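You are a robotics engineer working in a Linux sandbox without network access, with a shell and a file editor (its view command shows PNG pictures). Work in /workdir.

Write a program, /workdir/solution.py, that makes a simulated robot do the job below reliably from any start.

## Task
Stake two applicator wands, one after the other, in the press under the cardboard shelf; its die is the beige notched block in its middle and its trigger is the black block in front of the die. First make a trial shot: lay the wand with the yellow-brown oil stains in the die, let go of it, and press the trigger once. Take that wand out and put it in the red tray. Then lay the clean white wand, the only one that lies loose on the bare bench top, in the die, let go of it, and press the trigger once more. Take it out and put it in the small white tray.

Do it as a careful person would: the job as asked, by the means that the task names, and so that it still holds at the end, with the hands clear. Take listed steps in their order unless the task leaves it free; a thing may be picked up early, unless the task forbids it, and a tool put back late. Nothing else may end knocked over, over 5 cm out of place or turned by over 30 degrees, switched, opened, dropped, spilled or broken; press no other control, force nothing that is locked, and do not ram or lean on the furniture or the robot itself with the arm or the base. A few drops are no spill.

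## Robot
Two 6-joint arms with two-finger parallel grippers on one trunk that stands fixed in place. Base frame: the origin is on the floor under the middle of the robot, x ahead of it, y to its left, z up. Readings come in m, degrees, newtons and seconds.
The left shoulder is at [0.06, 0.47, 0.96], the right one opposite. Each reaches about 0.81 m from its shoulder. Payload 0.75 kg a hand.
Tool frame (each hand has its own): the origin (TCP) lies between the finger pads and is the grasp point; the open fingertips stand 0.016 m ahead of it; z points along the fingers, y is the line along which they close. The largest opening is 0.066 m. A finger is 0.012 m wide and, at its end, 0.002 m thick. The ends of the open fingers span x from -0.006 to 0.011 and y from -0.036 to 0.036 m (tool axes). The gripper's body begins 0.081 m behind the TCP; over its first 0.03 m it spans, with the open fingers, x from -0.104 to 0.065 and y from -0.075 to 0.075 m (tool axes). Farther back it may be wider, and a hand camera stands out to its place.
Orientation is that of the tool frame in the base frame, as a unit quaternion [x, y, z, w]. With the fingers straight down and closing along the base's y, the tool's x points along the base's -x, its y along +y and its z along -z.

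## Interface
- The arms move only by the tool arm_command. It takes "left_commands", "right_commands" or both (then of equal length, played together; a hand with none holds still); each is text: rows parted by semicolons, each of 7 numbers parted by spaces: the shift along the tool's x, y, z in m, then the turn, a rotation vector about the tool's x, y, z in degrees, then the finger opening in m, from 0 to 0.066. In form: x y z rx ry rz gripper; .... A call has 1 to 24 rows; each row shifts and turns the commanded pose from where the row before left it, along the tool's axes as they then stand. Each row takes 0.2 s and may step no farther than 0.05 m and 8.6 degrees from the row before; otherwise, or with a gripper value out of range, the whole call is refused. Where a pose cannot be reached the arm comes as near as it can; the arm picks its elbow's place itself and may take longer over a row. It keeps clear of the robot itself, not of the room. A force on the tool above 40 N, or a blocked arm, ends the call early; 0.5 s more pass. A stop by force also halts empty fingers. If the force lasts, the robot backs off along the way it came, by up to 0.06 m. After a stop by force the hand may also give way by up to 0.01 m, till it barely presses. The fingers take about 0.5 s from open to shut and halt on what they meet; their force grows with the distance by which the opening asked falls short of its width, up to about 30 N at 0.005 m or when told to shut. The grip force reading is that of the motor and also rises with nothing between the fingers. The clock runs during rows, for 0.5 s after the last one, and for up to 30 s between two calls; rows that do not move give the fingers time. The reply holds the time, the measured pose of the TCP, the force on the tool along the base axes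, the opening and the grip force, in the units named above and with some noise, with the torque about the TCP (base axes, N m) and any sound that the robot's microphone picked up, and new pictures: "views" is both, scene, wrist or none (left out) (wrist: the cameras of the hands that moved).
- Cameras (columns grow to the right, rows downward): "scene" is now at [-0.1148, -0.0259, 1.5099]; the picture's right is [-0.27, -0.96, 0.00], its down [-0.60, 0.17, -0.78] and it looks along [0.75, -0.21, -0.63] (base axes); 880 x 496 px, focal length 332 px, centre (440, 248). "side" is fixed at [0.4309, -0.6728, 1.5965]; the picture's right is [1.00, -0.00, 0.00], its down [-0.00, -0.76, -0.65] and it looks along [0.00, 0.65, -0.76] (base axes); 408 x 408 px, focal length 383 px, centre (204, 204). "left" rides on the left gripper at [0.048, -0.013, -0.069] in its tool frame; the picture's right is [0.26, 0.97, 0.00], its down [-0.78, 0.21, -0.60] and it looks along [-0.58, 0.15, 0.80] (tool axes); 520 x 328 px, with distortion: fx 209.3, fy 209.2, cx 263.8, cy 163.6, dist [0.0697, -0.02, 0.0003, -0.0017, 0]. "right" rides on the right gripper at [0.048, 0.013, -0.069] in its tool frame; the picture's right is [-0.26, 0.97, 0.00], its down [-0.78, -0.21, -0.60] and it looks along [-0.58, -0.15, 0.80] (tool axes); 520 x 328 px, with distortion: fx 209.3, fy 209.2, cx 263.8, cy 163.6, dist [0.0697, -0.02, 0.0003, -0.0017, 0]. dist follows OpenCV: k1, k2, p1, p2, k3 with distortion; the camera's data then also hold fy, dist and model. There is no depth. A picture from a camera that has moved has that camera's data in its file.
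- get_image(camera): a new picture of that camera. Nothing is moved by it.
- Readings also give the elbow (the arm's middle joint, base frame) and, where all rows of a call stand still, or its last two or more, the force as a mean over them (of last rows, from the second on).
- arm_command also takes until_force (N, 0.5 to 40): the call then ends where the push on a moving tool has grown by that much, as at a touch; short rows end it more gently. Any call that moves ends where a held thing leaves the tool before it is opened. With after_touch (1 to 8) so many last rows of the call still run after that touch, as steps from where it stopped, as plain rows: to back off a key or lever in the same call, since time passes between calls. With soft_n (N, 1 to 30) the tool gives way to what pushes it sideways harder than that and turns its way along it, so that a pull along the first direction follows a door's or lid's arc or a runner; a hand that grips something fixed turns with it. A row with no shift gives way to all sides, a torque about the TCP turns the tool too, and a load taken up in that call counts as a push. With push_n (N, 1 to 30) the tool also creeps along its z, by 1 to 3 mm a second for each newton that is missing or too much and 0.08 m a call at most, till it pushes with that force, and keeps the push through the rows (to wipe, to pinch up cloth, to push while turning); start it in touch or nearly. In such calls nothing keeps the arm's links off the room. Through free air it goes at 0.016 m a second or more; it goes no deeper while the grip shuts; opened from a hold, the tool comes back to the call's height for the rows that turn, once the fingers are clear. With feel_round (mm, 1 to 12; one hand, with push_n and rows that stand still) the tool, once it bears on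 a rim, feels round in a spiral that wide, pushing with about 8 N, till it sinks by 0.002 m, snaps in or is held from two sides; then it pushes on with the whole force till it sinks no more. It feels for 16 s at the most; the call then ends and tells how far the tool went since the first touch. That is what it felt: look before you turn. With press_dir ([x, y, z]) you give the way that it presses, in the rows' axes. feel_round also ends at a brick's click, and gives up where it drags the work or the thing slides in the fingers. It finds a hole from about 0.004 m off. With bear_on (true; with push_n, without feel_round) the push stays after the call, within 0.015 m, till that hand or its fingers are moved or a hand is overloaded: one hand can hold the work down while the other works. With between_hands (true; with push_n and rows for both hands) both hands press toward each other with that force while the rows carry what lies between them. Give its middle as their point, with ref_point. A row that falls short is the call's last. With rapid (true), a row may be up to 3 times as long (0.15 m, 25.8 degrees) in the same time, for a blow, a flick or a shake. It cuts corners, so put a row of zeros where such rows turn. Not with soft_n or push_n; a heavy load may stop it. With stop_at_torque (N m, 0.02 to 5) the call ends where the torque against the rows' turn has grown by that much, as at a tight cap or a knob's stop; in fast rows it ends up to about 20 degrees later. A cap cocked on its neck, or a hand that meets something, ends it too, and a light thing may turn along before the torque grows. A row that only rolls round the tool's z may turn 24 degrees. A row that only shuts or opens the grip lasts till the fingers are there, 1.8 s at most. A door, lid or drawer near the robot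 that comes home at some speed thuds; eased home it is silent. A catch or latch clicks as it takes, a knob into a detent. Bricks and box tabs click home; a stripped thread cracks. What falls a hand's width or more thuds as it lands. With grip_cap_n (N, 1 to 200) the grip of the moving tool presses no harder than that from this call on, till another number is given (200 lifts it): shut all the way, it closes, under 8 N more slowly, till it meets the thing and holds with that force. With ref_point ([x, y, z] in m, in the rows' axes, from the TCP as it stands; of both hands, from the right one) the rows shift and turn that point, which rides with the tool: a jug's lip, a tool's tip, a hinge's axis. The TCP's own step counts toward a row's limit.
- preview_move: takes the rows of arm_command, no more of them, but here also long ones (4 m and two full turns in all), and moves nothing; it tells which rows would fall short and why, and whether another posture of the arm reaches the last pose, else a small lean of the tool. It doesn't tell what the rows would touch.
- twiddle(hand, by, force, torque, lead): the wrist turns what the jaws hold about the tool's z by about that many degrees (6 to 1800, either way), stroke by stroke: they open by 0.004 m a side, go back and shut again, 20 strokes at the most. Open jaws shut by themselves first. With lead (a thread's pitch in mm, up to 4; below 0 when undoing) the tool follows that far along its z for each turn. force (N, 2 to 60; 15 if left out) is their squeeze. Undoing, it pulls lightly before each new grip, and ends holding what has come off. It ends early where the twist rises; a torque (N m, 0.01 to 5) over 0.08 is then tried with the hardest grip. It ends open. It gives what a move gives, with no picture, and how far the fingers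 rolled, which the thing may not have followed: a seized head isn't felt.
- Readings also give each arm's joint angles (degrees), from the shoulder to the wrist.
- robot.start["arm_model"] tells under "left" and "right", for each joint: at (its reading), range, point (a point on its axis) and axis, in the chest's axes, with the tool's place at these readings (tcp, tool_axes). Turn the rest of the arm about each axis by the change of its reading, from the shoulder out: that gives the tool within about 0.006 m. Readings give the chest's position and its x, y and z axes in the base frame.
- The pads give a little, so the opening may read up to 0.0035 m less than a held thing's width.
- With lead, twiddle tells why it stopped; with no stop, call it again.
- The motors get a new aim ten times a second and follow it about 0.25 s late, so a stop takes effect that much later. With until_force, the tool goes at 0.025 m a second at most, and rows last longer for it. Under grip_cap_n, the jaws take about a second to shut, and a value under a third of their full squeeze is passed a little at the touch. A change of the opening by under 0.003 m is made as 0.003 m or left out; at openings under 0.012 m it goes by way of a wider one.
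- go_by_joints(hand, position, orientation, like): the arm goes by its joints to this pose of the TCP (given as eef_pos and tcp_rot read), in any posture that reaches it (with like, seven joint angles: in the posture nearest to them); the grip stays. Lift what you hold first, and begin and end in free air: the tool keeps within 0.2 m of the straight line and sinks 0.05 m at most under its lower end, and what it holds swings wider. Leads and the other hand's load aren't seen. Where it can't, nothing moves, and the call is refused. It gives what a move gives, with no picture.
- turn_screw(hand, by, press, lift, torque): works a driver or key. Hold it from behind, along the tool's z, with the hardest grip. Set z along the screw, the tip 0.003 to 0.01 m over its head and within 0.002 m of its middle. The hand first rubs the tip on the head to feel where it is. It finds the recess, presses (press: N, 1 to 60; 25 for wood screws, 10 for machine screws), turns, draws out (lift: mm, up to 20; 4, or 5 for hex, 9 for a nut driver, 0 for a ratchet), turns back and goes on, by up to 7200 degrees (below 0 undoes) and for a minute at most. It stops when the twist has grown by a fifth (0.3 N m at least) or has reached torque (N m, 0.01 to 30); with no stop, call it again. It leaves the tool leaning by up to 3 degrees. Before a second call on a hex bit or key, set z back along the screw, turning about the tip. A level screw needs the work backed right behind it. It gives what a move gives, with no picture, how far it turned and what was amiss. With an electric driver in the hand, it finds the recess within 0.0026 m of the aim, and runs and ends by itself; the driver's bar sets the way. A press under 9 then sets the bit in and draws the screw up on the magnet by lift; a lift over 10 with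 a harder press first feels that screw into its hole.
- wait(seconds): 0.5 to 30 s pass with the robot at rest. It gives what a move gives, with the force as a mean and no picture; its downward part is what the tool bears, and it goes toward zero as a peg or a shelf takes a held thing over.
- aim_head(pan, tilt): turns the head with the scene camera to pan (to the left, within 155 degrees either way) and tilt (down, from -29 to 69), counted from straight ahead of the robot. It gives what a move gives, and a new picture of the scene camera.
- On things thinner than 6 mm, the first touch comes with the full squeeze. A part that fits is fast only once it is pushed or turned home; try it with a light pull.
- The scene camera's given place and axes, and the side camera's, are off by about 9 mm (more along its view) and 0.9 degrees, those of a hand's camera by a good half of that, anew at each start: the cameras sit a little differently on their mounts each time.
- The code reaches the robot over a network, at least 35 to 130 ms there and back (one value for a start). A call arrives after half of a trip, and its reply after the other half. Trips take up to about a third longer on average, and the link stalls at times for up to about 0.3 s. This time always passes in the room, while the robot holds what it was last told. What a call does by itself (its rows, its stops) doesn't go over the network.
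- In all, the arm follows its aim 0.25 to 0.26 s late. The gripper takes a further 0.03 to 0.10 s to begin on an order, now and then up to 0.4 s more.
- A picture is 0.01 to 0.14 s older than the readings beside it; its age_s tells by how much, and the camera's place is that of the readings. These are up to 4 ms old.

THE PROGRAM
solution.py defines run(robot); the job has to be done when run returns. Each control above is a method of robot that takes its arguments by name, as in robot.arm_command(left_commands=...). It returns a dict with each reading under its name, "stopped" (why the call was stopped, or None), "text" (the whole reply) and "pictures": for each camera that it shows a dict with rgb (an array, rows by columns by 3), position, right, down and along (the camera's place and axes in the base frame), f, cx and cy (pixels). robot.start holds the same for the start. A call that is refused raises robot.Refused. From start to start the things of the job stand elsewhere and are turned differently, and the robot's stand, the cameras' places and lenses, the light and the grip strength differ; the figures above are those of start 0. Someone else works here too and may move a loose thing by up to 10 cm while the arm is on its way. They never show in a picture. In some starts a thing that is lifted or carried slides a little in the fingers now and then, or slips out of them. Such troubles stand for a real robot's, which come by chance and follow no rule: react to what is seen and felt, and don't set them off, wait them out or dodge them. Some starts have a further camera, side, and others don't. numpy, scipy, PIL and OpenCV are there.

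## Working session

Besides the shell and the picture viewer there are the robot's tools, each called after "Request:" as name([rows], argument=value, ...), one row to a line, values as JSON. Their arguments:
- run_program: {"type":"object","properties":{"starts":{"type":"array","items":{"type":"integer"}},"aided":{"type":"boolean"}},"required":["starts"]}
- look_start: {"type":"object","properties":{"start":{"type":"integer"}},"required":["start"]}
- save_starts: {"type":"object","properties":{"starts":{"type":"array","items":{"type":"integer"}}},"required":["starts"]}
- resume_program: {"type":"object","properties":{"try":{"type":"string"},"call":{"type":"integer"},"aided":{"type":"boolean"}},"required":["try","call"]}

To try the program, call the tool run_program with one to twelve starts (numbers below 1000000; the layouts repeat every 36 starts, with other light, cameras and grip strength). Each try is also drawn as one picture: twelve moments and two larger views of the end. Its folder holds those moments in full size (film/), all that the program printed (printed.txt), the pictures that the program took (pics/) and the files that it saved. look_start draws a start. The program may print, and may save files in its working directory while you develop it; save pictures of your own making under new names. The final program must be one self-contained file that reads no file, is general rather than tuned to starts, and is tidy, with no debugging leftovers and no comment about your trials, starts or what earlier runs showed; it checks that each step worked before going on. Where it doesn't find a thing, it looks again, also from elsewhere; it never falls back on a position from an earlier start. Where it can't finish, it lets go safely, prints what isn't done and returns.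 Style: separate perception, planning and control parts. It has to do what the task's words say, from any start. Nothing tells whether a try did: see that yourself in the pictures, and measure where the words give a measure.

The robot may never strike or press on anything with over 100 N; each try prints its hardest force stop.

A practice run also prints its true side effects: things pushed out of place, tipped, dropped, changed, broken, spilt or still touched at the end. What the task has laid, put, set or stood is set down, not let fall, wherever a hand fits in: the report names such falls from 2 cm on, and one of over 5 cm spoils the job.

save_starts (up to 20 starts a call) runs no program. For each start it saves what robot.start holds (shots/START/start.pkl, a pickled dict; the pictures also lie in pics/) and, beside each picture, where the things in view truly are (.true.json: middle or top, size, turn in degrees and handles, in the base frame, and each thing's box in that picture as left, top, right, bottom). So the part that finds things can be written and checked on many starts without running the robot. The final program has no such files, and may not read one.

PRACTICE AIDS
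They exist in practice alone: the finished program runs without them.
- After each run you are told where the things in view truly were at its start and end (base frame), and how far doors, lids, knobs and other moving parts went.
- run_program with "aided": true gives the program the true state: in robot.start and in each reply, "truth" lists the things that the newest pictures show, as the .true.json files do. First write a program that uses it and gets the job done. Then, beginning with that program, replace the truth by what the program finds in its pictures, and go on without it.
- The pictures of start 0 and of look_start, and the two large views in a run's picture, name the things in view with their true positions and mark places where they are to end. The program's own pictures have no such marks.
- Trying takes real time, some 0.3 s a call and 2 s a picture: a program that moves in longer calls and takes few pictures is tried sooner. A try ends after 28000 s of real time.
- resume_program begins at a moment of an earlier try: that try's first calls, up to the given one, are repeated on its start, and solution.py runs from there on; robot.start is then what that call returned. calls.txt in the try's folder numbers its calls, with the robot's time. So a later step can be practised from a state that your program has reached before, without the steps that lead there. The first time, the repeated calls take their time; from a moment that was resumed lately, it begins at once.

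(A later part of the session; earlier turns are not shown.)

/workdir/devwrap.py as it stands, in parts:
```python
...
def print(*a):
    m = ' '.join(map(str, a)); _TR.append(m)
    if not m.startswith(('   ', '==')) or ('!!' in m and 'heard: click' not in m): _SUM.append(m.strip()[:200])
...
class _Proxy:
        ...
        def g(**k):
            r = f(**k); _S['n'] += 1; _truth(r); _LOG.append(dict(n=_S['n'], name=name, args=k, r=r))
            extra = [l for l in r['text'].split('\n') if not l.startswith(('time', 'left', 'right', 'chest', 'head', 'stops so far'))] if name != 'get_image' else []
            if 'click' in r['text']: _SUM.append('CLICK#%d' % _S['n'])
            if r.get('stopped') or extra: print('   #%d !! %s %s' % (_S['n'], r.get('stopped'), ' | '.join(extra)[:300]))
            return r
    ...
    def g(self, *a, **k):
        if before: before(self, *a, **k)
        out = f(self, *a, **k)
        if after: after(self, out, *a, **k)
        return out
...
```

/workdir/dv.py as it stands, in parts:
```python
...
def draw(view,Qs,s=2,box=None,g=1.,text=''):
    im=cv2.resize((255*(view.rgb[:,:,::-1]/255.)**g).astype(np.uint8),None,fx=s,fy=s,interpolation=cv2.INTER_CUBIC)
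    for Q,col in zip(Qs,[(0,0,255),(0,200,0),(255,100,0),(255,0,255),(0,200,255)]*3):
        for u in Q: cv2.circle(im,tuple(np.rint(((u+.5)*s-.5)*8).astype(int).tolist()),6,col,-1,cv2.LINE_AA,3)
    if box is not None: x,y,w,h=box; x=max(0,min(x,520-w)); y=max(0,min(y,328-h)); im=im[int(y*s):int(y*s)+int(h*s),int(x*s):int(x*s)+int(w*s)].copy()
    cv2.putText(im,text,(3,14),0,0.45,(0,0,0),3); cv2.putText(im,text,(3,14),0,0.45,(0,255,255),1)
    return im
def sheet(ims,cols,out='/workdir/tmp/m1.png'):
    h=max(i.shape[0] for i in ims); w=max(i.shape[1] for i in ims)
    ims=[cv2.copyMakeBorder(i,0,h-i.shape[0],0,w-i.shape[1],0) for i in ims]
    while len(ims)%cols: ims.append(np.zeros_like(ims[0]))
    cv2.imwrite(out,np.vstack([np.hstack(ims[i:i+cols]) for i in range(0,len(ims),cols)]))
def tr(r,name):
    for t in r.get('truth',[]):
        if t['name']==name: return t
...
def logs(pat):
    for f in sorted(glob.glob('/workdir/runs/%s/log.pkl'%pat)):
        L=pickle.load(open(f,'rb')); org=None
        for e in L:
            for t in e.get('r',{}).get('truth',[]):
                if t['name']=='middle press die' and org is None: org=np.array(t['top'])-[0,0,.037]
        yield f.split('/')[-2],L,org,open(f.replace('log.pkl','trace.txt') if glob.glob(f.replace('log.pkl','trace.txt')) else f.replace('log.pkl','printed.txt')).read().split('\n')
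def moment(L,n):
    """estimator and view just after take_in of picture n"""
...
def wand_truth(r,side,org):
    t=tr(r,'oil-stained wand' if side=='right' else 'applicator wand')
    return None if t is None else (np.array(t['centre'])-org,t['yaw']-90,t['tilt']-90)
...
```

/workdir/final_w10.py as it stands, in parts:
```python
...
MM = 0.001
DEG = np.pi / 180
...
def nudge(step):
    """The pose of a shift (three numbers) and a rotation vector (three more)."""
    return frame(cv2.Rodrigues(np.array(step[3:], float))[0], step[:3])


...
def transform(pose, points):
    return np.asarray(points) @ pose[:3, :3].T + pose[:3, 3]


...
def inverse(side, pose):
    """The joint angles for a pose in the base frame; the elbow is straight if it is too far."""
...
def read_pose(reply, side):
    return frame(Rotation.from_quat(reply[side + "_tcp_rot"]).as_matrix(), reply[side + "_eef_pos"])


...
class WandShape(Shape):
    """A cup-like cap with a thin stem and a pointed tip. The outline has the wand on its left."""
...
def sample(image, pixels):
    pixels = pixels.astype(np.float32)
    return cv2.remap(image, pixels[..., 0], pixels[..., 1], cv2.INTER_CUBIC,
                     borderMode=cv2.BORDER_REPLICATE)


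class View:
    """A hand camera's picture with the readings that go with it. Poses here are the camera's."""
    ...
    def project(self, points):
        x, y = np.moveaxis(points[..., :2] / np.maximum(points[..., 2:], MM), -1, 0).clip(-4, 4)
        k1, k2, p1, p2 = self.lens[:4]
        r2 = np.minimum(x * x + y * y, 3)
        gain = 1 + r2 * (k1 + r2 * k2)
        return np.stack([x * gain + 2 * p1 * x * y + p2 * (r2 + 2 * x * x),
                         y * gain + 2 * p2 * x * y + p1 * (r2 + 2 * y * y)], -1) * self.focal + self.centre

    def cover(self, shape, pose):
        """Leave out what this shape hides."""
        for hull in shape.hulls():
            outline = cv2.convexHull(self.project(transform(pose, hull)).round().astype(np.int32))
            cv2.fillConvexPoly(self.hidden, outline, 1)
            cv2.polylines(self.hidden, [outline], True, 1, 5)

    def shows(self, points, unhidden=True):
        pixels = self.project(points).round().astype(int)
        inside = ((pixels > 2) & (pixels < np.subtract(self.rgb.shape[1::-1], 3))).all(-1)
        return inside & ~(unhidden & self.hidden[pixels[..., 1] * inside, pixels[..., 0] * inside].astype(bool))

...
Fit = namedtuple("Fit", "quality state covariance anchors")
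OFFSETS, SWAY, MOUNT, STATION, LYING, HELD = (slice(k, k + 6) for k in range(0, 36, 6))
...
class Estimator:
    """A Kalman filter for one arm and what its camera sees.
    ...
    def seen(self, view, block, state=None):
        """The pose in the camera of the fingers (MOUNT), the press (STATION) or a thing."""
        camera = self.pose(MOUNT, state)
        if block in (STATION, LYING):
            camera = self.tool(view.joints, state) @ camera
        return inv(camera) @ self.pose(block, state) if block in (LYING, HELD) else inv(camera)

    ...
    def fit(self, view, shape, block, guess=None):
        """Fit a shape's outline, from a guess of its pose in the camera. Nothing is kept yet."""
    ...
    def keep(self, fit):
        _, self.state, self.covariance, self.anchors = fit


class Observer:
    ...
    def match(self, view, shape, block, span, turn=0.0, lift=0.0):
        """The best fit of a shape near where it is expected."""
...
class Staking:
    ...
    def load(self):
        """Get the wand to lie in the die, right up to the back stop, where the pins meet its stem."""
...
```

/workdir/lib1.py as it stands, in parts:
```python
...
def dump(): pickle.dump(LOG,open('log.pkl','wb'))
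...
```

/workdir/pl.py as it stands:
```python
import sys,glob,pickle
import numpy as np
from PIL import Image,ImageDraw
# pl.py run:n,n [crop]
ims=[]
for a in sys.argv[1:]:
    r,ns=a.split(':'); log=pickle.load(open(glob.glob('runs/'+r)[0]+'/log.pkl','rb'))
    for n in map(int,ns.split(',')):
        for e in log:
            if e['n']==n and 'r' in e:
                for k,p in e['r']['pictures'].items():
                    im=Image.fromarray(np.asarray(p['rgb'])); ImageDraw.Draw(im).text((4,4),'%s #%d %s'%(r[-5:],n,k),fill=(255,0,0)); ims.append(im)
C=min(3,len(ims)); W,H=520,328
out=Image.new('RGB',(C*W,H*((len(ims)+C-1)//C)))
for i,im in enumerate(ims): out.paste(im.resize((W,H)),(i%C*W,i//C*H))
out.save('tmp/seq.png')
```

```bash
cd /workdir && cat > t67.py <<'E'
from dv import *
S=pickle.load(open('tmp/set66.pkl','rb'))
rows=[]
for o in S:
    if not o['ok']: continue
    est=Estimator(o['side'],o['st']); est.keep(Fit(*o['fit'])); v=View(o['r'],o['side']); v.cover(v.fingers,est.seen(v,MOUNT))
    pose=est.seen(v,LYING); eye=inv(pose)[:3,3]; W=est.pose(LYING)
    # width of the stem at several x, from the mean profile
    facing=np.arctan2(eye[2],eye[1]); side=np.array([0,np.cos(facing+np.pi/2),np.sin(facing+np.pi/2)])
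    ws=[]
    for x0,x1 in ((16,26),(26,38),(38,50)):
        xs=np.linspace(x0,x1,12)*MM; ts=np.arange(-5,5.01,.1)*MM
        P=xs[:,None,None]*np.array([1,0,0])+ts[None,:,None]*side
        C=transform(pose,P)
        if not v.shows(C).all(): ws.append(np.nan); continue
        px=v.project(C); g=sample(v.rgb.astype(np.float32).mean(2),px).mean(0)
        d=np.gradient(cv2.GaussianBlur(g[None],(0,0),2)[0])
        a=np.argmax(np.abs(d[:40])); b=60+np.argmax(np.abs(d[60:]))
        ws.append((b-a)*.1 if d[a]*d[b]<0 else np.nan)
    rows.append((o['side']=='left',W[2,3]>.03,norm(eye)*1000,np.degrees(np.arcsin(eye[0]/norm(eye))),o['q'],*ws))
R=np.array(rows,float); np.save('tmp/r67.npy',R)
for left in (0,1):
  for die in (0,1):
    for d0,d1 in ((0,100),(100,130),(130,400)):
      for a0,a1 in ((-90,-15),(-15,15),(15,40),(40,90)):
        m=(R[:,0]==left)&(R[:,1]==die)&(R[:,2]>=d0)&(R[:,2]<d1)&(R[:,3]>=a0)&(R[:,3]<a1)
        if m.sum()>2: print('left' if left else 'right','die' if die else 'bench','d',d0,d1,'a',a0,a1,'n',m.sum(),'q %.2f min %.2f'%(np.median(R[m,4]),R[m,4].min()),np.nanmedian(R[m,5:],0))
E
python t67.py 2>&1 | grep -v Warn
```

```text
  if m.sum()>2: print('left' if left else 'right','die' if die else 'bench','d',d0,d1,'a',a0,a1,'n',m.sum(),'q %.2f min %.2f'%(np.median(R[m,4]),R[m,4].min()),np.nanmedian(R[m,5:],0))
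right bench d 0 100 a -15 15 n 54 q 0.81 min 0.60 [3.7 3.8 4.7]
right bench d 0 100 a 15 40 n 50 q 0.71 min 0.61 [4.  3.5 4.4]
right bench d 100 130 a -15 15 n 140 q 0.88 min 0.43 [3.6 3.8 4.6]
right bench d 100 130 a 15 40 n 42 q 0.83 min 0.68 [4.  3.1 4.3]
right bench d 130 400 a -90 -15 n 4 q 0.89 min 0.64 [4.65 4.45 5.  ]
right bench d 130 400 a -15 15 n 233 q 0.90 min 0.43 [3.5 3.5 4.1]
right die d 0 100 a -15 15 n 55 q 0.71 min 0.50 [4.1 4.4 8.1]
right die d 100 130 a -15 15 n 125 q 0.76 min 0.64 [4.1 4.3 8.1]
right die d 130 400 a -15 15 n 126 q 0.76 min 0.52 [5.8 7.6 7.9]
left bench d 0 100 a -15 15 n 73 q 0.78 min 0.54 [5.4 5.1 4.6]
left bench d 0 100 a 40 90 n 19 q 0.55 min 0.42 [5.6 5.3 4.8]
left bench d 100 130 a -15 15 n 136 q 0.85 min 0.60 [5.4 5.2 4.7]
left bench d 100 130 a 15 40 n 15 q 0.65 min 0.59 [5.7 nan nan]
left bench d 100 130 a 40 90 n 25 q 0.67 min 0.44 [5.55 5.6  5.05]
left bench d 130 400 a -90 -15 n 15 q 0.71 min 0.57 [4.6 4.5 4.3]
left bench d 130 400 a -15 15 n 149 q 0.90 min 0.36 [5.2 5.1 4.7]
left bench d 130 400 a 15 40 n 60 q 0.93 min 0.36 [5.  4.7 4.3]
left die d 0 100 a -15 15 n 22 q 0.78 min 0.70 [5.25 4.5  4.1 ]
left die d 100 130 a -15 15 n 61 q 0.81 min 0.27 [5.   4.6  3.95]
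left die d 130 400 a -15 15 n 59 q 0.80 min 0.30 [4.6 4.5 3.8]
```

```bash
cd /workdir && cat > t68.py <<'E'
from dv import *
S=pickle.load(open('tmp/set66.pkl','rb'))
shapes=[WandShape(s*MM,t) for s,t in ((0,.8),(.15,.8),(.3,.8),(.15,1.1),(.3,1.1))]
rows=[]
for o in S:
    if o['side']!='left': continue
    est=Estimator(o['side'],o['st']); est.keep(Fit(*o['fit'])); v=View(o['r'],o['side']); v.cover(v.fingers,est.seen(v,MOUNT))
    pose=est.seen(v,LYING); eye=inv(pose)[:3,3]; W=est.pose(LYING)
    est.keep(Fit(*o['before']))
    qs=[est.fit(v,s,LYING,pose).quality for s in shapes]
    rows.append((o['ok'],W[2,3]>.03,norm(eye)*1000,np.degrees(np.arcsin(eye[0]/norm(eye))),o['q'],*qs,o['tw'] is not None,int(o['run'][:3]),o['n']))
R=np.array(rows,float); np.save('tmp/r68.npy',R)
for ok in (1,0):
  for die in (0,1):
    for d0,d1 in ((0,100),(100,130),(130,400)):
      for a0,a1 in ((-90,-15),(-15,15),(15,40),(40,90)):
        m=(R[:,0]==ok)&(R[:,1]==die)&(R[:,2]>=d0)&(R[:,2]<d1)&(R[:,3]>=a0)&(R[:,3]<a1)
        if m.sum()>2: print('ok' if ok else 'NO','die' if die else 'bench','d',d0,d1,'a',a0,a1,'n',m.sum(),'med',np.median(R[m,4:10],0).round(2),'min' if ok else 'max',(np.percentile(R[m,4:10],3,axis=0) if ok else R[m,4:10].max(0)).round(2))
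E
time python t68.py 2>&1 | grep -v Warn
```

```text
ok bench d 0 100 a -15 15 n 73 med [0.78 0.77 0.75 0.69 0.8  0.76] min [0.59 0.55 0.55 0.53 0.62 0.6 ]
ok bench d 0 100 a 40 90 n 19 med [0.55 0.54 0.64 0.64 0.7  0.69] min [0.44 0.42 0.48 0.55 0.55 0.62]
ok bench d 100 130 a -15 15 n 136 med [0.85 0.84 0.83 0.77 0.87 0.84] min [0.65 0.6  0.59 0.48 0.65 0.61]
ok bench d 100 130 a 15 40 n 15 med [0.65 0.62 0.7  0.72 0.75 0.77] min [0.59 0.56 0.63 0.64 0.69 0.7 ]
ok bench d 100 130 a 40 90 n 25 med [0.67 0.64 0.74 0.74 0.77 0.79] min [0.51 0.44 0.62 0.67 0.7  0.69]
ok bench d 130 400 a -90 -15 n 15 med [0.71 0.7  0.62 0.54 0.7  0.66] min [0.59 0.53 0.42 0.44 0.54 0.47]
ok bench d 130 400 a -15 15 n 149 med [0.9  0.89 0.87 0.84 0.91 0.88] min [0.7  0.7  0.67 0.6  0.72 0.69]
ok bench d 130 400 a 15 40 n 60 med [0.93 0.93 0.93 0.93 0.96 0.96] min [0.41 0.64 0.66 0.67 0.72 0.73]
ok die d 0 100 a -15 15 n 22 med [0.78 0.78 0.77 0.73 0.82 0.81] min [0.71 0.71 0.67 0.6  0.73 0.69]
ok die d 100 130 a -15 15 n 61 med [0.81 0.81 0.79 0.76 0.83 0.8 ] min [0.66 0.66 0.61 0.55 0.7  0.66]
ok die d 130 400 a -15 15 n 59 med [0.8  0.79 0.77 0.74 0.83 0.81] min [0.64 0.65 0.65 0.57 0.72 0.69]
NO bench d 0 100 a -15 15 n 12 med [0.79 0.79 0.75 0.59 0.82 0.77] max [0.91 0.91 0.86 0.72 0.91 0.85]
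NO bench d 100 130 a -15 15 n 24 med [0.83 0.82 0.79 0.67 0.86 0.81] max [0.92 0.92 0.9  0.85 0.95 0.9 ]
NO bench d 130 400 a -90 -15 n 54 med [0.47 0.47 0.47 0.45 0.51 0.5 ] max [0.96 0.95 0.95 0.95 0.95 0.95]
NO bench d 130 400 a -15 15 n 154 med [0.43 0.43 0.42 0.42 0.47 0.48] max [0.96 0.96 0.93 0.9  0.96 0.94]
NO bench d 130 400 a 15 40 n 84 med [0.39 0.4  0.4  0.38 0.42 0.43] max [0.57 1.   1.   1.   1.   1.  ]
NO die d 0 100 a -15 15 n 13 med [0.79 0.79 0.78 0.74 0.82 0.8 ] max [0.83 0.83 0.85 0.9  0.9  0.93]
NO die d 100 130 a -15 15 n 64 med [0.83 0.83 0.82 0.77 0.83 0.83] max [0.97 0.97 1.   0.99 1.   0.99]
NO die d 130 400 a -15 15 n 108 med [0.77 0.77 0.75 0.69 0.79 0.74] max [0.99 0.99 0.98 0.97 0.99 0.98]
real	4m9.663s
user	4m8.911s
sys	0m0.856s
```

```bash
cd /workdir && cat t42.py; python t42.py "041_start60043" | cut -c1-300; grep -n "take_from_die" runs/041_start60043/trace.txt; awk '/== left take_from_die/{p=1} /== left lay_in_die/{p=0} p' runs/041_start60043/trace.txt | grep -v "press q" | cut -c1-175 | awk '/==/{n++} n==1||n==3||n==10||n==9'
```

```text
from dv import *
import re
# max trigger travel per section, and number of clicks
for name,L,org,T in logs(sys.argv[1]):
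    marks=[(int(m.group(3)),m.group(1),m.group(2)) for l in T for m in [re.match(r'== (\w+) (\w+) #(\d+)',l)] if m]
    out={}; clicks=[]
    for e in L:
        if 'r' not in e or e['n']==0: continue
        sec=[m for m in marks if m[0]<e['n']]
        t=tr(e['r'],'middle press trigger')
        if 'click' in e['r']['text']: clicks.append(e['n'])
        if t and sec and sec[-1][2] not in('press_trigger',):
            k=(sec[-1][1][0]+':'+sec[-1][2]+'#%d'%sec[-1][0])
            if t['now']>0.00005: out[k]=max(out.get(k,0),t['now']*1000)
    print(name,len(clicks),{k:round(v,1) for k,v in out.items()})
041_start60043 2 {'r:take_from_die#88': 0.2, 'r:take_from_die#127': 0.8, 'r:take_from_die#157': 0.1, 'r:take_from_die#221': 0.5, 'l:take_from_die#337': 2.1, 'l:take_from_die#369': 0.2, 'l:take_from_die#439': 0.2, 'l:take_from_die#471': 0.2, 'l:take_from_die#538': 0.2}
109:== right take_from_die #88
157:== right take_from_die #127
198:== right take_from_die #157
241:== right take_from_die #189
283:== right take_from_die #221
414:== left take_from_die #337
459:== left take_from_die #369
502:== left take_from_die #403
549:== left take_from_die #439
593:== left take_from_die #471
637:== left take_from_die #504
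683:== left take_from_die #538
729:== left take_from_die #571
771:== left take_from_die #601
== left take_from_die #337
   #339 slide(1) ([-23.5  15.3  80.8] y2 p35 r-30) err [0.9 0.5 1.9] rot 0.1 e39
   #340 lying q0.80 ([-14.3  -2.2  46. ] h2.0 d0.1) true [ 1 -1 46] err [ 1.2 -0.6 -0.1] tilt 90 intool [-17.8  -3.7  38.2]
   #341 creep ask [ -0.9  -4.8 -11.2] got [ -0.4  -2.9 -11. ]
   #342 creep ask [-0.4 -3.9 -3.9] got [-0.5 -4.7 -3.6]
   #343 creep ask [ 0.2  0.2 -1.2] got [ 0.5  0.1 -1.3]
   #343 sink(3) ([-23.2   7.8  67.8] y2 p35 r-30) err [ 0.3 -0.1 -0.1] rot 0.4 e34
   #344 lying q0.85 ([-14.3  -2.1  46. ] h2.0 d0.1) true [ 1 -1 46] err [ 1.2 -0.5 -0.1] tilt 90 intool [-7.4 -2.2 24.1]
   #345 creep ask [-0.6 -3.8 -7.4] got [-0.  -2.8 -7.9]
   #346 creep ask [-0.5 -2.5 -2.1] got [-0.8 -3.  -2.3]
   #346 sink(2) ([-23.    2.2  57.8] y2 p35 r-30) err [-0.3 -0.5 -0.1] rot 0.6 e31
   #347 lying q0.84 ([-14.3  -2.1  46. ] h2.1 d0.0) true [ 1 -1 46] err [ 1.2 -0.5 -0. ] tilt 90 intool [ 0.4 -2.3 15.1]
   #348 !! None heard: click
   #348 fingers -> 17.4 force 9.8
   #349 lift_off(1) got [0.4 0.5 1.8] e31
   #350 slide(1) ([-23.6   1.  100.3] y2 p35 r-30) err [-0.  -2.   6.8] rot 0.5 e30
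   #351 held q0.94 ([-14.6  -6.5  96.4] h3.6 d0.9) true [ 1 -5 96] err [ 0.9 -0.5  0.2] tilt 88 intool [ 0.2  0.1 15. ]
== left take_from_die #403
   #405 slide(1) ([-22.7  15.9  80.8] y0 p35 r-30) err [1.4 2.1 1.3] rot 0.2 e40
   #406 lying q0.81 ([-14.1  -1.9  45.9] h0.3 d0.2) true [ 2 -1 46] err [ 0.4 -0.8 -0.1] tilt 90 intool [-17.9  -1.6  37.6]
   #407 creep ask [ -1.7  -6.5 -10.3] got [ -1.1  -8.3 -10.9]
   #408 creep ask [-0.6 -0.3 -3.1] got [-0.3  0.3 -3.3]
   #408 sink(2) ([-22.6   8.3  67.8] y0 p35 r-30) err [0.3 0.9 0.3] rot 0.2 e36
   #409 lying q0.84 ([-14.   -1.9  45.9] h0.4 d0.1) true [ 2 -1 46] err [ 0.5 -0.8 -0.1] tilt 90 intool [-7.3 -1.2 25.1]
   #410 creep ask [-0.1 -5.2 -7.5] got [ 0.3 -4.2 -6.9]
   #411 creep ask [-0.4 -2.3 -2.9] got [-0.2 -3.1 -3.2]
   #411 sink(2) ([-22.6   2.5  57.8] y0 p35 r-30) err [ 0.2 -0.6  0.2] rot 0.2 e32
   #412 lying q0.80 ([-14.   -1.9  45.9] h0.4 d0.1) true [ 2 -1 46] err [ 0.5 -0.8 -0.1] tilt 90 intool [-0.3 -2.7 14.9]
   #413 fingers -> 17.4 force 9.3
   #415 lift_off(2) got [ 0.1 -0.1  2.1] e32
   #416 slide(1) ([-22.7   1.2 102.6] y1 p35 r-30) err [-0.3 -0.2  2.2] rot 0.3 e31
   #417 held q0.74 ([-18.3  -5.5  96.4] h4.2 d2.2) true [ 1 -4 95] err [-2.8 -0.3  0.8] tilt 90 intool [-3.3 -0.1 12.8]
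== left take_from_die #601
   #603 slide(1) ([-22.2  17.9  80.8] y-1 p35 r-30) err [1.5 3.3 0.7] rot 0.2 e41
   #604 lying q0.78 ([-13.9  -0.   45.9] h-0.5 d0.1) true [ 2  0 46] err [ 0.6 -0.2 -0.2] tilt 90 intool [-18.8  -0.   38.2]
   #605 creep ask [ -2.1  -8.3 -10.4] got [-1.9 -9.6 -8.7]
   #606 creep ask [-0.3 -0.4 -4.6] got [-0.7 -0.4 -6.7]
   #606 sink(2) ([-22.3  10.4  67.7] y-0 p35 r-30) err [-0.5  0.7 -0.7] rot 0.0 e37
   #607 lying q0.83 ([-13.9  -0.   45.9] h-0.5 d0.1) true [ 2  0 46] err [ 0.6 -0.2 -0.2] tilt 90 intool [-6.4 -1.  24.6]
   #608 creep ask [ 0.2 -5.1 -6.9] got [ 0.4 -6.  -5.6]
   #609 creep ask [-0.2 -0.2 -3.1] got [-0.9 -0.9 -2.7]
   #609 sink(2) ([-22.4   4.6  57.7] y-0 p35 r-30) err [-0.7 -0.4  1. ] rot 0.4 e34
   #610 lying q0.84 ([-13.9  -0.   45.9] h-0.4 d0.1) true [ 2  0 46] err [ 0.6 -0.1 -0.1] tilt 90 intool [ 0.3 -2.9 16.3]
   #611 fingers -> 17.0 force 9.9
   #613 lift_off(2) got [0.2 0.2 3.8] e34
   #614 slide(1) ([-24.1   3.1 103.4] y-0 p34 r-30) err [-1.4  0.7  1.9] rot 0.3 e34
   #615 held q0.80 ([-18.1  -2.5  94.4] h2.5 d2.9) true [ 0 -2 92] err [-1.6  0.3  1.5] tilt 92 intool [-1.6 -0.2 15. ]
```

```bash
cd /workdir && awk '/== left take_from_die #538/{p=1} /== left lay_in_die/{p=0} p' runs/041_start60043/trace.txt | grep -v "press q" | cut -c1-175; cat > t69.py <<'E'
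from dv import *
import re
for name,L,org,T in logs(sys.argv[1]):
    E={e['n']:e for e in L if 'r' in e}
    sec=None
    for l in T:
        if l.startswith('=='): sec=l
        m=re.match(r'\s+#(\d+) fingers ->',l)
        if m and 'take_from_die' in sec and 'left' in sec:
            n=int(m.group(1)); p0=np.array(E[n-2]['r']['left_eef_pos']); print(name,n,end=': ')
            for k in range(n-1,n+3):
                r=E[k]['r']; t=tr(r,'middle press trigger'); w=tr(r,'applicator wand')
                print(((np.array(r['left_eef_pos'])-p0)*1000).round(1),'F',np.round(r['left_contact_force']).astype(int),'C' if 'click' in r['text'] else '',None if t is None else round(t['now']*1000,1),end=' | ')
            print()
E
python t69.py "041_start60043" | sed 's/  */ /g'; python pl.py 041_start60043:347,351,548,412,417,552
```

```text
== left take_from_die #538
   #540 slide(1) ([-22.9  16.5  80.8] y1 p35 r-30) err [1.8 1.8 0.8] rot 0.2 e39
   #541 lying q0.82 ([-14.   -1.1  45.9] h1.0 d0.1) true [ 2  0 46] err [ 0.5 -0.9 -0.2] tilt 90 intool [-18.6  -2.6  36.7]
   #542 creep ask [ -2.6  -5.7 -10.4] got [ -2.5  -5.1 -10.5]
   #543 creep ask [-0.  -2.6 -3.4] got [ 0.  -2.8 -3.1]
   #544 creep ask [-0.  -0.2 -1. ] got [ 0.9  0.3 -0.7]
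   #544 sink(3) ([-22.7   9.   67.7] y1 p35 r-30) err [0.9 0.5 0.3] rot 0.4 e35
   #545 lying q0.84 ([-14.   -1.1  45.9] h1.0 d0.2) true [ 2  0 46] err [ 0.5 -0.8 -0.2] tilt 90 intool [-8.  -2.1 24.7]
   #546 creep ask [-0.8 -4.3 -7.8] got [-1.7 -4.3 -8.2]
   #547 creep ask [ 1.  -1.6 -2.3] got [ 1.5 -1.5 -2.3]
   #547 sink(2) ([-22.6   3.3  57.8] y1 p35 r-30) err [0.5 0.2 0.2] rot 0.6 e31
   #548 lying q0.84 ([-14.   -1.1  45.9] h1.0 d0.1) true [ 2  0 46] err [ 0.5 -0.8 -0.1] tilt 90 intool [-1.  -1.8 15. ]
   #549 fingers -> 17.0 force 9.9
   #550 !! None heard: click
   #550 lift_off(1) got [-1.   0.4  1.9] e32
   #551 slide(1) ([-21.9   2.5 103. ] y1 p34 r-30) err [-1.3  0.3  0.6] rot 0.3 e31
   #552 held q0.94 ([-13.7  -4.6  98.3] h2.2 d0.8) true [ 2 -3 98] err [ 0.7 -1.   0. ] tilt 87 intool [-1.   0.  15.1]
041_start60043 348: [ 0. -0.2 0.1] F [-17 25 4] -0.0 | [-0.2 -0.8 -2.3] F [-3 6 3] C 2.1 | [ 0.1 -0.4 -0.5] F [-1 1 -8] 0.6 | [-1. -3.3 49.4] F [ 20 -30 -6] -0.0 | 
041_start60043 380: [ 0. -0.1 0. ] F [-16 24 5] -0.0 | [ 0.3 -1.3 -0.3] F [-10 15 3] 0.2 | [ 0.4 -1.4 0.1] F [ 13 -18 -8] 0.0 | [ 0.1 -1. 0.9] F [ 9 -11 -9] -0.0 | 
041_start60043 413: [ 0. -0.1 0.1] F [-16 24 4] -0.0 | [-0.3 -0.7 -0.3] F [-2 3 4] -0.0 | [-0.4 -0.7 0.1] F [ 7 -12 -7] -0.0 | [-0.2 -0.8 1.8] F [ 3 -3 -7] -0.0 | 
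041_start60043 449: [ 0. -0.1 0.1] F [-16 24 4] -0.0 | [ 0.2 -1.8 -1.2] F [ 5 -7 3] 0.2 | [-0.3 -2.2 1.3] F [ 10 -14 -8] -0.0 | [-0.7 -3.7 48. ] F [ 7 -10 -8] -0.0 | 
041_start60043 481: [ 0. -0.1 -0.1] F [-12 15 4] -0.0 | [ 0. -0.2 -0.2] F [-4 9 4] 0.2 | [ 1.1 -4.1 9. ] F [-6 8 -5] -0.0 | [ 0.1 -1.3 48. ] F [ 10 -15 -6] -0.0 | 
041_start60043 514: [-0.1 -0.3 0.1] F [-10 18 5] -0.0 | [-0.7 -1.2 -0.1] F [-8 11 5] -0.0 | [-0.7 -1.3 1.3] F [ 17 -22 -9] -0.0 | [-0.2 -1.8 4.4] F [ 6 -8 -8] -0.0 | 
041_start60043 549: [ 0. -0.1 0.1] F [-17 25 4] -0.0 | [ 0. -1.1 0.1] F [ 6 -8 2] 0.2 | [-1. -0.6 2. ] F [ 0 0 -7] C -0.0 | [-2. -1.3 45.7] F [ 0 0 -9] -0.0 | 
041_start60043 581: [-0.1 -0.2 0.1] F [-16 24 5] -0.0 | [-0.1 -0.3 -1.4] F [-1 2 3] -0.0 | [ 0.2 -0.4 1.8] F [ 16 -23 -10] -0.0 | [-1.3 -1.7 46.1] F [ 6 -8 -8] -0.0 | 
041_start60043 611: [ 0. -0.1 0.1] F [-14 22 4] -0.0 | [-0.8 -1.2 -0.2] F [-10 12 5] 0.0 | [-0.6 -1.1 0.5] F [ 0 0 -7] -0.0 | [-0.6 -0.9 3.5] F [-1 2 -9] -0.0 | 
```

```bash
cd /workdir && cat > t70.py <<'E'
from dv import *
import re
rows=[]
for pat in sys.argv[1:]:
  for name,L,org,T in logs(pat):
    E={e['n']:e for e in L if 'r' in e}
    # rebuild commands
    cmd={s:read_pose(L[0]['r'],s) for s in('left','right')}; C={}
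    for n in sorted(E):
        e=E[n]
        for s in cmd:
            for row in (e.get('args',{}).get(s+'_commands') or '').split(';'):
                if row.strip(): a=np.array(row.split(),float); cmd[s]=cmd[s]@nudge(np.r_[a[:3],a[3:6]*DEG])
            if n and e['r'].get('stopped') and e['args'].get(s+'_commands'): cmd[s]=read_pose(e['r'],s)
        C[n]=dict(cmd)
    sec=None
    for l in T:
        if l.startswith('=='): sec=l
        m=re.match(r'\s+#(\d+) fingers ->',l)
        if m and 'take_from_die' in sec:
            s=sec.split()[1]; n=int(m.group(1)); J=[inverse(s,read_pose(E[k]['r'],s))/DEG for k in (n-1,n,n+1)]
            P=[np.array(E[k]['r'][s+'_eef_pos'])*1000 for k in (n-1,n,n+1)]
            t=tr(E[n]['r'],'middle press trigger')
            print(name[-5:],s[0],n,'e%.0f'%J[0][2],'lead',(inverse(s,C[n][s])/DEG-J[0]).round(2),'dj',(J[1]-J[0]).round(2),'dp',(P[1]-P[0]).round(1),None if t is None else round(t['now']*1000,1),'|',(J[2]-J[1]).round(2)[:3])
E
python t70.py "041*" "036*" | sed 's/  */ /g'
```

```text
60016 r 90 e38 lead [ 0.18 0.35 0.06 -0.11 -0.69 0.44] dj [-0.07 0.13 -0.06 -0.11 -0.32 0.11] dp [ 0.9 0.5 -0.6] -0.0 | [ 0.08 -0. -0.46]
60016 r 126 e37 lead [-0.01 0.29 0.31 0.21 -0.7 0.07] dj [-0. 0.05 -0.08 0.02 0.02 -0.03] dp [ 0.1 0.1 -0.1] -0.0 | [-0.03 -0.15 0.13]
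60016 r 159 e36 lead [ 0.28 0.56 -0.08 -0.34 -0.25 0.76] dj [ 0.04 0.14 -0.26 -0.02 0.37 0.03] dp [-0.1 -0.3 -0.2] -0.0 | [ 0.07 -0.09 -0.13]
60016 r 189 e37 lead [ 0.15 0.9 -0.73 -0.03 0.37 0.37] dj [ 0.02 0.11 -0.14 -0.04 0.17 0.1 ] dp [ 0. -0.2 -0.5] 0.2 | [ 0.04 -0.15 -0.88]
60016 r 222 e37 lead [ 0.16 0.3 0.34 -0.31 -1.22 0.74] dj [ 0.02 -0.02 0.18 -0.44 -0.92 0.7 ] dp [0.7 2.3 0.6] 0.4 | [ 0.02 -0.12 -0.11]
60016 l 332 e70 lead [-0.05 0.39 0.54 0.3 -0.38 -0.29] dj [ 0.02 0.02 0.1 -0.09 -0.11 0.14] dp [-0.4 0.2 -0.8] 0.2 | [-0.01 -0.04 0.01]
60016 l 369 e69 lead [ 0.09 0.47 0.51 -0.14 -0.54 -0.19] dj [ 0. 0.04 0.08 0.05 -0.2 -0.12] dp [-0.1 -0.2 -0.7] 0.1 | [ 0. -0.07 0.07]
60016 l 403 e69 lead [-0. 0.37 0.46 0.03 -0.19 -0.22] dj [-0.01 0.05 0.02 0.05 -0.05 -0.07] dp [-0.1 0. -0.5] 0.1 | [ 0.02 -0.04 -0.04]
60016 l 436 e69 lead [ 0.09 0.22 0.5 -0.09 -0.53 0.37] dj [ 0.04 0. 0.1 -0.01 -0.19 0.33] dp [ 0. 0.1 -0.5] 0.1 | [ 0.01 -0.03 -0.02]
60016 l 471 e70 lead [ 0.12 0.13 0.3 0.32 -0.53 -0.64] dj [ 0. 0.06 -0.07 0.34 0.03 -0.46] dp [0.8 0.1 0.2] -0.0 | [ 0.03 -0.05 0.05]
60016 l 501 e69 lead [ 0.08 0.52 0.29 0.05 -0.62 -0.08] dj [ 0.04 0.01 0.1 0.17 -0.34 -0.2 ] dp [ 0.5 -0.3 -0.3] -0.0 | [-0.02 0.03 -0.31]
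60016 l 533 e70 lead [ 0.17 0.24 0.07 0.26 -0.61 -0.14] dj [ 0.06 0.08 -0.19 0.24 -0.2 -0.15] dp [ 1.5 -0.9 0.6] -0.0 | [ 0.01 -0.16 0.11]
60016 l 566 e68 lead [ 0.21 0.49 0.47 -0.21 -0.74 0.25] dj [ 0.05 0.04 0.07 0.07 -0.12 -0.06] dp [ 0.2 0.4 -0.7] 0.1 | [ 0.05 -0.07 0.02]
60016 l 598 e68 lead [ 0.19 0.55 0.3 0.02 -0.6 -0.01] dj [ 0.12 0.01 0.08 -0.14 -0.19 0.02] dp [ 0.4 0.5 -0.6] 0.1 | [ 0.01 -0.06 0.01]
60020 r 107 e57 lead [-0.07 -0.05 1.13 -0.5 -1.06 0.41] dj [-0.06 0.01 0.13 0.05 -0.38 -0.08] dp [ 0.2 0.3 -0.6] 0.1 | [-0.01 0.01 -0.04]
60020 r 140 e53 lead [-0.01 0.14 0.61 -0.43 -0.62 0.51] dj [-0.04 0.13 -0.07 0.02 -0.18 0.02] dp [ 0.4 0.3 -0.9] 0.1 | [ 0.08 -0.03 -0.05]
60020 r 173 e52 lead [-0.19 -0.03 0.6 -0.32 -0.41 0.4 ] dj [-0.15 0.03 -0.1 0.19 0.08 -0.06] dp [ 0.9 -0.9 0. ] -0.0 | [ 0.03 -0.04 0.07]
60020 r 210 e52 lead [ 0.03 0.09 0.78 -0.73 -0.49 0.64] dj [ 0.01 0.01 0.03 -0.48 -0.15 0.24] dp [0.9 0.1 0.5] 0.1 | [ 0.03 0.06 -0.22]
60020 r 246 e54 lead [ 0.01 0.31 0.5 -0.04 -0.58 0.15] dj [ 0. 0.07 -0. 0.14 -0.09 0.08] dp [-0.3 0.3 -0.8] 0.0 | [ 0.03 0.07 -0.41]
60023 r 97 e67 lead [-0.16 0.31 0.37 -0.39 -0.94 0.2 ] dj [-0.04 0.02 0.15 -0.09 -0.81 -0.05] dp [ 0.3 1.7 -0.6] 0.3 | [-0.02 -0.11 0.17]
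60023 r 133 e66 lead [-0.12 0.41 0.27 -0.33 -0.55 0.23] dj [-0.01 -0.01 0.08 -0.05 -0.09 -0.05] dp [-0.1 -0.1 -0.3] -0.0 | [-0.03 -0.04 0.02]
60023 r 166 e67 lead [-0.21 0.63 0.16 -0.47 -0.16 0.25] dj [-0.07 0.14 -0.01 0.07 0.07 -0.23] dp [ 0.1 -1. -1.5] 0.0 | [ 0.03 -0.21 0.1 ]
60023 r 195 e67 lead [-0.14 0.58 0.31 -0.02 -0.56 0.16] dj [-0.03 -0.05 0.29 0. -0.28 0.12] dp [-0.7 -0.4 -1.1] 0.1 | [-0.02 -0.01 -0.1 ]
60023 r 228 e67 lead [-0.38 0.67 0.08 0.13 -0.51 -0.3 ] dj [-0.09 0.04 0.09 0.07 -0.13 -0.07] dp [ 0.1 -0.7 -1. ] 0.1 | [ 0.03 -0.05 0.01]
60043 r 99 e67 lead [ 0.06 0.24 0.56 -0.32 -0.33 0.11] dj [-0.01 0.06 0.16 -0.57 -0.25 0.42] dp [ 0.5 -0.3 -0.7] 0.2 | [ 0.01 -0.07 -0.05]
60043 r 137 e67 lead [-0.01 0.19 0.63 -0. -0.57 0.02] dj [-0.16 -0.06 0.41 0.09 -0.74 -0.62] dp [-0.2 -0.3 -1.6] 0.8 | [ 0.09 -0.29 0.28]
60043 r 168 e67 lead [ 0.1 0.37 0.31 -0.81 -0.44 0.99] dj [ 0.04 0.13 0.07 -0.95 -0.29 1. ] dp [ 1. 0.4 -0.4] 0.1 | [ 0.07 -0.19 -0.04]
60043 r 200 e68 lead [ 0.1 0.14 0.45 -0.06 -0.15 0.25] dj [-0.01 0.01 0.1 -0.09 -0.09 0.11] dp [-0.1 -0.3 -0.5] 0.0 | [ 0.05 0.02 -0.1 ]
60043 r 232 e67 lead [ 0.05 0.2 0.7 -0.11 -0.22 0.21] dj [-0.06 -0.01 0.21 0.01 -0.16 0.04] dp [-0.3 -0.8 -1.1] 0.5 | [-0.01 -0.14 0.08]
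60043 l 348 e30 lead [-0.21 0.34 0.1 0.28 -0.4 -0.19] dj [-0.08 0.19 0.25 0.66 -0.64 -0.33] dp [-0.2 -0.6 -2.4] 2.1 | [ 0.08 -0.16 -0.11]
60043 l 380 e32 lead [-0.16 0.24 0.12 0.05 -0.33 -0.2 ] dj [-0.02 0.3 -0.48 -0.13 -0. -0.04] dp [ 0.3 -1.2 -0.3] 0.2 | [ 0.03 0.03 -0.17]
60043 l 413 e32 lead [-0.28 0.1 0.37 0.29 -0.39 -0.71] dj [-0.08 0.1 -0.08 0.29 -0.05 -0.67] dp [-0.3 -0.6 -0.4] -0.0 | [ 0.08 -0.11 0.1 ]
60043 l 449 e33 lead [-0.3 0.6 -0.55 0.3 0.16 -0.8 ] dj [-0.08 0.48 -0.59 0.16 -0.1 -0.7 ] dp [ 0.2 -1.7 -1.3] 0.2 | [-0.05 -0.13 -0.32]
60043 l 481 e33 lead [-0.25 0.48 -0.25 0.47 0.04 -0.57] dj [-0.07 0.09 -0.17 0.36 0.19 -0.39] dp [ 0. -0.1 -0.1] 0.2 | [-0.11 -0.06 -1.42]
60043 l 514 e32 lead [-0.42 0.46 -0.22 0.79 0.01 -0.82] dj [-0.14 0.02 0.13 0.63 -0.27 -0.65] dp [-0.6 -0.9 -0.2] -0.0 | [-0.05 -0.01 -0.3 ]
60043 l 549 e31 lead [-0.29 0.23 0.33 0.41 -0.57 -0.63] dj [-0.02 0.06 -0. -0.01 -0.36 -0.23] dp [ 0. -1. 0.] 0.2 | [-0.06 -0.64 1.01]
60043 l 581 e32 lead [-0.31 0.23 0.29 0.79 -0.43 -0.64] dj [-0.04 0.11 0.16 0.45 -0.34 -0.19] dp [ 0. -0.1 -1.5] -0.0 | [ 0.09 -0.35 0.11]
60043 l 611 e34 lead [-0.17 0.57 -0.38 0.07 0.04 -0.01] dj [-0.01 0.1 -0.17 -0.69 -0.03 0.83] dp [-0.8 -1.1 -0.3] 0.0 | [ 0.03 -0.11 0.11]
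50035 r 110 e66 lead [ 0.04 0.2 0.17 0.6 -0.66 0.03] dj [-0. 0.06 -0.05 0.42 -0.1 -0.03] dp [-0.6 0.6 -0.8] 0.1 | [-0.05 -0.04 0.06]
51013 r 116 e63 lead [-0.1 0.31 0.39 -0.16 -0.48 0.76] dj [-0.02 0.14 -0.21 -0.17 0.13 0.39] dp [0.9 0. 0. ] -0.0 | [-0. -0.02 0.02]
51013 l 251 e36 lead [-0.03 0.57 -0.39 -0.11 0.08 0.33] dj [ 0.01 0.39 -0.54 -0.13 0.33 0.32] dp [ 0.2 -0.1 -1.5] 0.1 | [-0.02 -0.03 -0.23]
51016 r 129 e37 lead [ 0.12 -0.2 1.23 -0.23 -0.84 0.48] dj [-0.02 0.06 -0.04 -0.04 0.04 0.24] dp [ 0.3 -0.3 -0.4] 0.0 | [-0.02 -0.13 0.41]
51016 l 271 e69 lead [-0.13 0.38 0.34 -0.01 -0.25 -0.24] dj [ 0.01 0.09 -0.04 0.05 0.04 0.09] dp [ 0.1 0.2 -0.6] 0.2 | [ 0. -0.1 0.06]
51020 r 112 e54 lead [ 0.09 0.28 0.48 -0.54 -0.36 0.63] dj [ 0.03 0.07 -0.07 -0.21 0.01 0.28] dp [0.3 0.2 0. ] -0.0 | [ 0.02 0.02 -0.17]
51020 l 292 e37 lead [-0.08 -0.29 1.19 0.47 -1.27 -0.43] dj [-0.04 0.01 0.03 -0.05 -0.41 0.13] dp [-0.2 -1.5 0.3] -0.0 | [ 0.04 -0.01 0.06]
51030 r 115 e40 lead [-0.06 0.12 0.61 -0.23 -0.32 -0.04] dj [-0.02 0.03 0.13 -0.23 -0.16 0.18] dp [ 0.5 -0.3 -0.6] -0.0 | [ 0.06 0. -0.1 ]
51030 l 257 e52 lead [-0.11 0.03 0.73 0.67 -1.05 -0.78] dj [ 0.03 -0.12 0.24 0.08 -0.52 -0.34] dp [ 0.2 -0.8 0.2] -0.0 | [-0.03 0.07 -0.25]
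```

```bash
cd /workdir && sed -n 14,40p runs/041_start60043/trace.txt | cut -c1-170; grep -l "find_wand" t*.py | tr '\n' ' '
```

```text
== right find_wand #12
   #13 travel(1) ([ -40. -310.  130.] y-5 p35 r0) err [1.2 0.4 0.5] rot 0.8 e113
   #14 lying q0.90 ([ -19.4 -288.4    8.4] h-90.0 d-2.1) true [ -20 -304    9] err [ 0.6 -0.9  0.1] tilt 90 intool [-59.  -20.9 110.7]
   looks_like True False
   #14 lying q0.35 ([  32.5 -321.6    8.8] h-28.7 d-1.9) true [ -20 -304    9] err [ 67.  -25.5   0.4] tilt 90 intool [-13.4   7.5 141.9]
   #14 lying q0.70 ([  86.7 -241.2    8.3] h-37.9 d-7.0) true [ -20 -304    9] err [119.7  52.8   1.3] tilt 90 intool [ 22.7 -77.7 170.5]
   looks_like True True
   setback the right hand has no way to turn the wand
== right get_clear #14
== right over_die #15
   #16 travel(1) ([-22.8   0.  100. ] y-0 p35 r0) err [0.6 0.4 0.1] rot 0.1 e66
   #17 press q0.71 tool ([-21.6   1.1 102.7] y0 p35 r0)
   #17 lying q0.40 ([-10.8   1.5  46. ] h1.4 d0.0) true [ -20 -304    9] err [ 25.7 305.9  37. ] tilt 90 intool [-24.   -0.2  52.5]
   #17 lying q0.47 ([-11.    0.4  52.3] h-1.9 d-8.0) true [ -20 -304    9] err [ 25.3 303.8  45.5] tilt 90 intool [-20.5   0.9  47.3]
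== right find_wand #17
   #18 travel(1) ([ -40. -310.  130.] y-5 p35 r0) err [1.3 0.6 1.4] rot 0.7 e113
   #19 lying q0.92 ([ -18.1 -286.7    8.8] h-89.5 d5.6) true [ -20 -304    9] err [ 2.1  0.9 -1.8] tilt 90 intool [-54.4 -23.2 111.2]
   looks_like True True
== right take_loose #19
   #20 travel(1) ([ -33.6 -281.6   63. ] y-89 p10 r16) err [-0.8  1.9 -0.4] rot 0.7 e97
   #21 lying q0.90 ([ -16.2 -288.     7.4] h-89.7 d0.4) true [ -20 -304    9] err [ 3.9 -0.5 -1.8] tilt 90 intool [-0.4 -1.5 59.6]
   #22 travel(1) ([ -12.  -281.4   96.5] y-89 p10 r-4) err [0.4 2.5 0.2] rot 0.7 e71
   #23 lying q0.82 ([ -17.7 -289.     7.4] h-90.3 d-0.3) true [ -20 -304    9] err [ 2.2 -1.5 -1.6] tilt 90 intool [-4.6  0.1 90.2]
   #23 lying q0.75 ([ -17.4 -289.1    9. ] h-90.3 d-0.0) true [ -20 -304    9] err [ 2.5 -1.6 -0. ] tilt 90 intool [-4.3  0.1 89.2]
   #25 slide(1) ([ -17.4 -283.8   43.2] y-90 p10 r0) err [1.9 2.2 0.3] rot 0.4 e78
   #26 lying q0.79 ([ -17.2 -288.7    9. ] h-90.2 d0.0) true [ -20 -304    9] err [ 2.7 -1.2 -0. ] tilt 90 intool [ 1.   1.4 35.3]
   #27 creep ask [-1.6 -1.6 -9.6] got [ -2.6  -1.1 -10. ]
t24.py 
```

```bash
cd /workdir && cat > t71.py <<'E'
from dv import *
import re
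out=[]
for pat in ('02[4-9]_*','03*','04*'):
  for name,L,org,T in logs(pat):
    for i,l in enumerate(T):
        if 'looks_like' in l and 'lying' in T[i-1]:
            m=re.match(r'\s+#(\d+) lying q([\d.]+)',T[i-1]); n=int(m.group(1)); q=float(m.group(2))
            est,v,rep=moment(L,n)
            t=[t for t in L if t['name']=='track' and t['n']==n and t['block']==LYING and abs(t['q']-q)<.006][0]
            est.keep(Fit(*t['fit'])); W=est.pose(LYING); tw=wand_truth(rep,t['side'],org) if org is not None else None
            ok=None if tw is None else norm((transform(W,[.0165,0,0])-tw[0])[:2])<.012
            out.append(dict(run=name,n=n,side=t['side'],ok=ok,q=q,view=dict(r={**{k:x for k,x in rep.items() if k not in('text','truth','pictures')},'pictures':{t['side']:rep['pictures'][t['side']]}}),pose=est.seen(v,LYING),W=W,said=l.split()[-1]))
pickle.dump(out,open('tmp/set71.pkl','wb'))
E
python t71.py; cat > t72.py <<'E'
from dv import *
S=pickle.load(open('tmp/set71.pkl','rb'))
ims=[];res=[]
for o in S:
    v=View(o['view']['r'],o['side'])
    def yellowness(spots, percentile):
        colours = v.colours(transform(o['pose'], MM * np.array(spots))) + 5
        return np.percentile(np.log(colours[:, 0] / colours[:, 2]), percentile)
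    body = [(x, y, 8) for x in range(-8, 9, 2) for y in (-5, -2, 2, 5)] + [(x, 0, 2) for x in range(14, 40)]
    tint = yellowness(body, 75) - yellowness([(x, 0, 1.5) for x in range(48, 61)], 50)
    res.append((o['side'],o['ok'],tint,o,v))
for side in('right','left'):
    print(side,np.sort([r[2] for r in res if r[0]==side and r[1] is not False]).round(3))
    print('  false',[(r[3]['run'],r[3]['n'],r[3]['q'],round(r[2],3)) for r in res if r[0]==side and r[1] is False])
sel=sorted([r for r in res if r[0]=='right'],key=lambda r:r[2])[:5]+[r for r in res if r[1] is False][:3]+sorted([r for r in res if r[0]=='left'],key=lambda r:-r[2])[:4]
for s,ok,tint,o,v in sel:
    c=v.project(transform(o['pose'],[[.025,0,0]]))[0]
    ims.append(draw(v,[v.project(transform(o['pose'],MM*np.array([(48,0,1.5),(60,0,1.5)])))],3,(int(c[0])-65,int(c[1])-55,130,110),text='%s #%d %.3f %s'%(o['run'][-5:],o['n'],tint,ok)))
sheet(ims,4)
E
python t72.py
```

```text
Traceback (most recent call last):
  File "/workdir/t71.py", line 9, in <module>
    est,v,rep=moment(L,n)
              ~~~~~~^^^^^
  File "/workdir/dv.py", line 40, in moment
    e=[e for e in L if e['n']==n and 'r' in e][0]; side=[k for k in e['r']['pictures'] if k in('left','right')][0]; v=View(e['r'],side)
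                                                                    ~~~~~~^^^^^^^^^^^^
KeyError: 'pictures'
Traceback (most recent call last):
  File "/workdir/t72.py", line 2, in <module>
    S=pickle.load(open('tmp/set71.pkl','rb'))
                  ~~~~^^^^^^^^^^^^^^^^^^^^^^
FileNotFoundError: [Errno 2] No such file or directory: 'tmp/set71.pkl'
```

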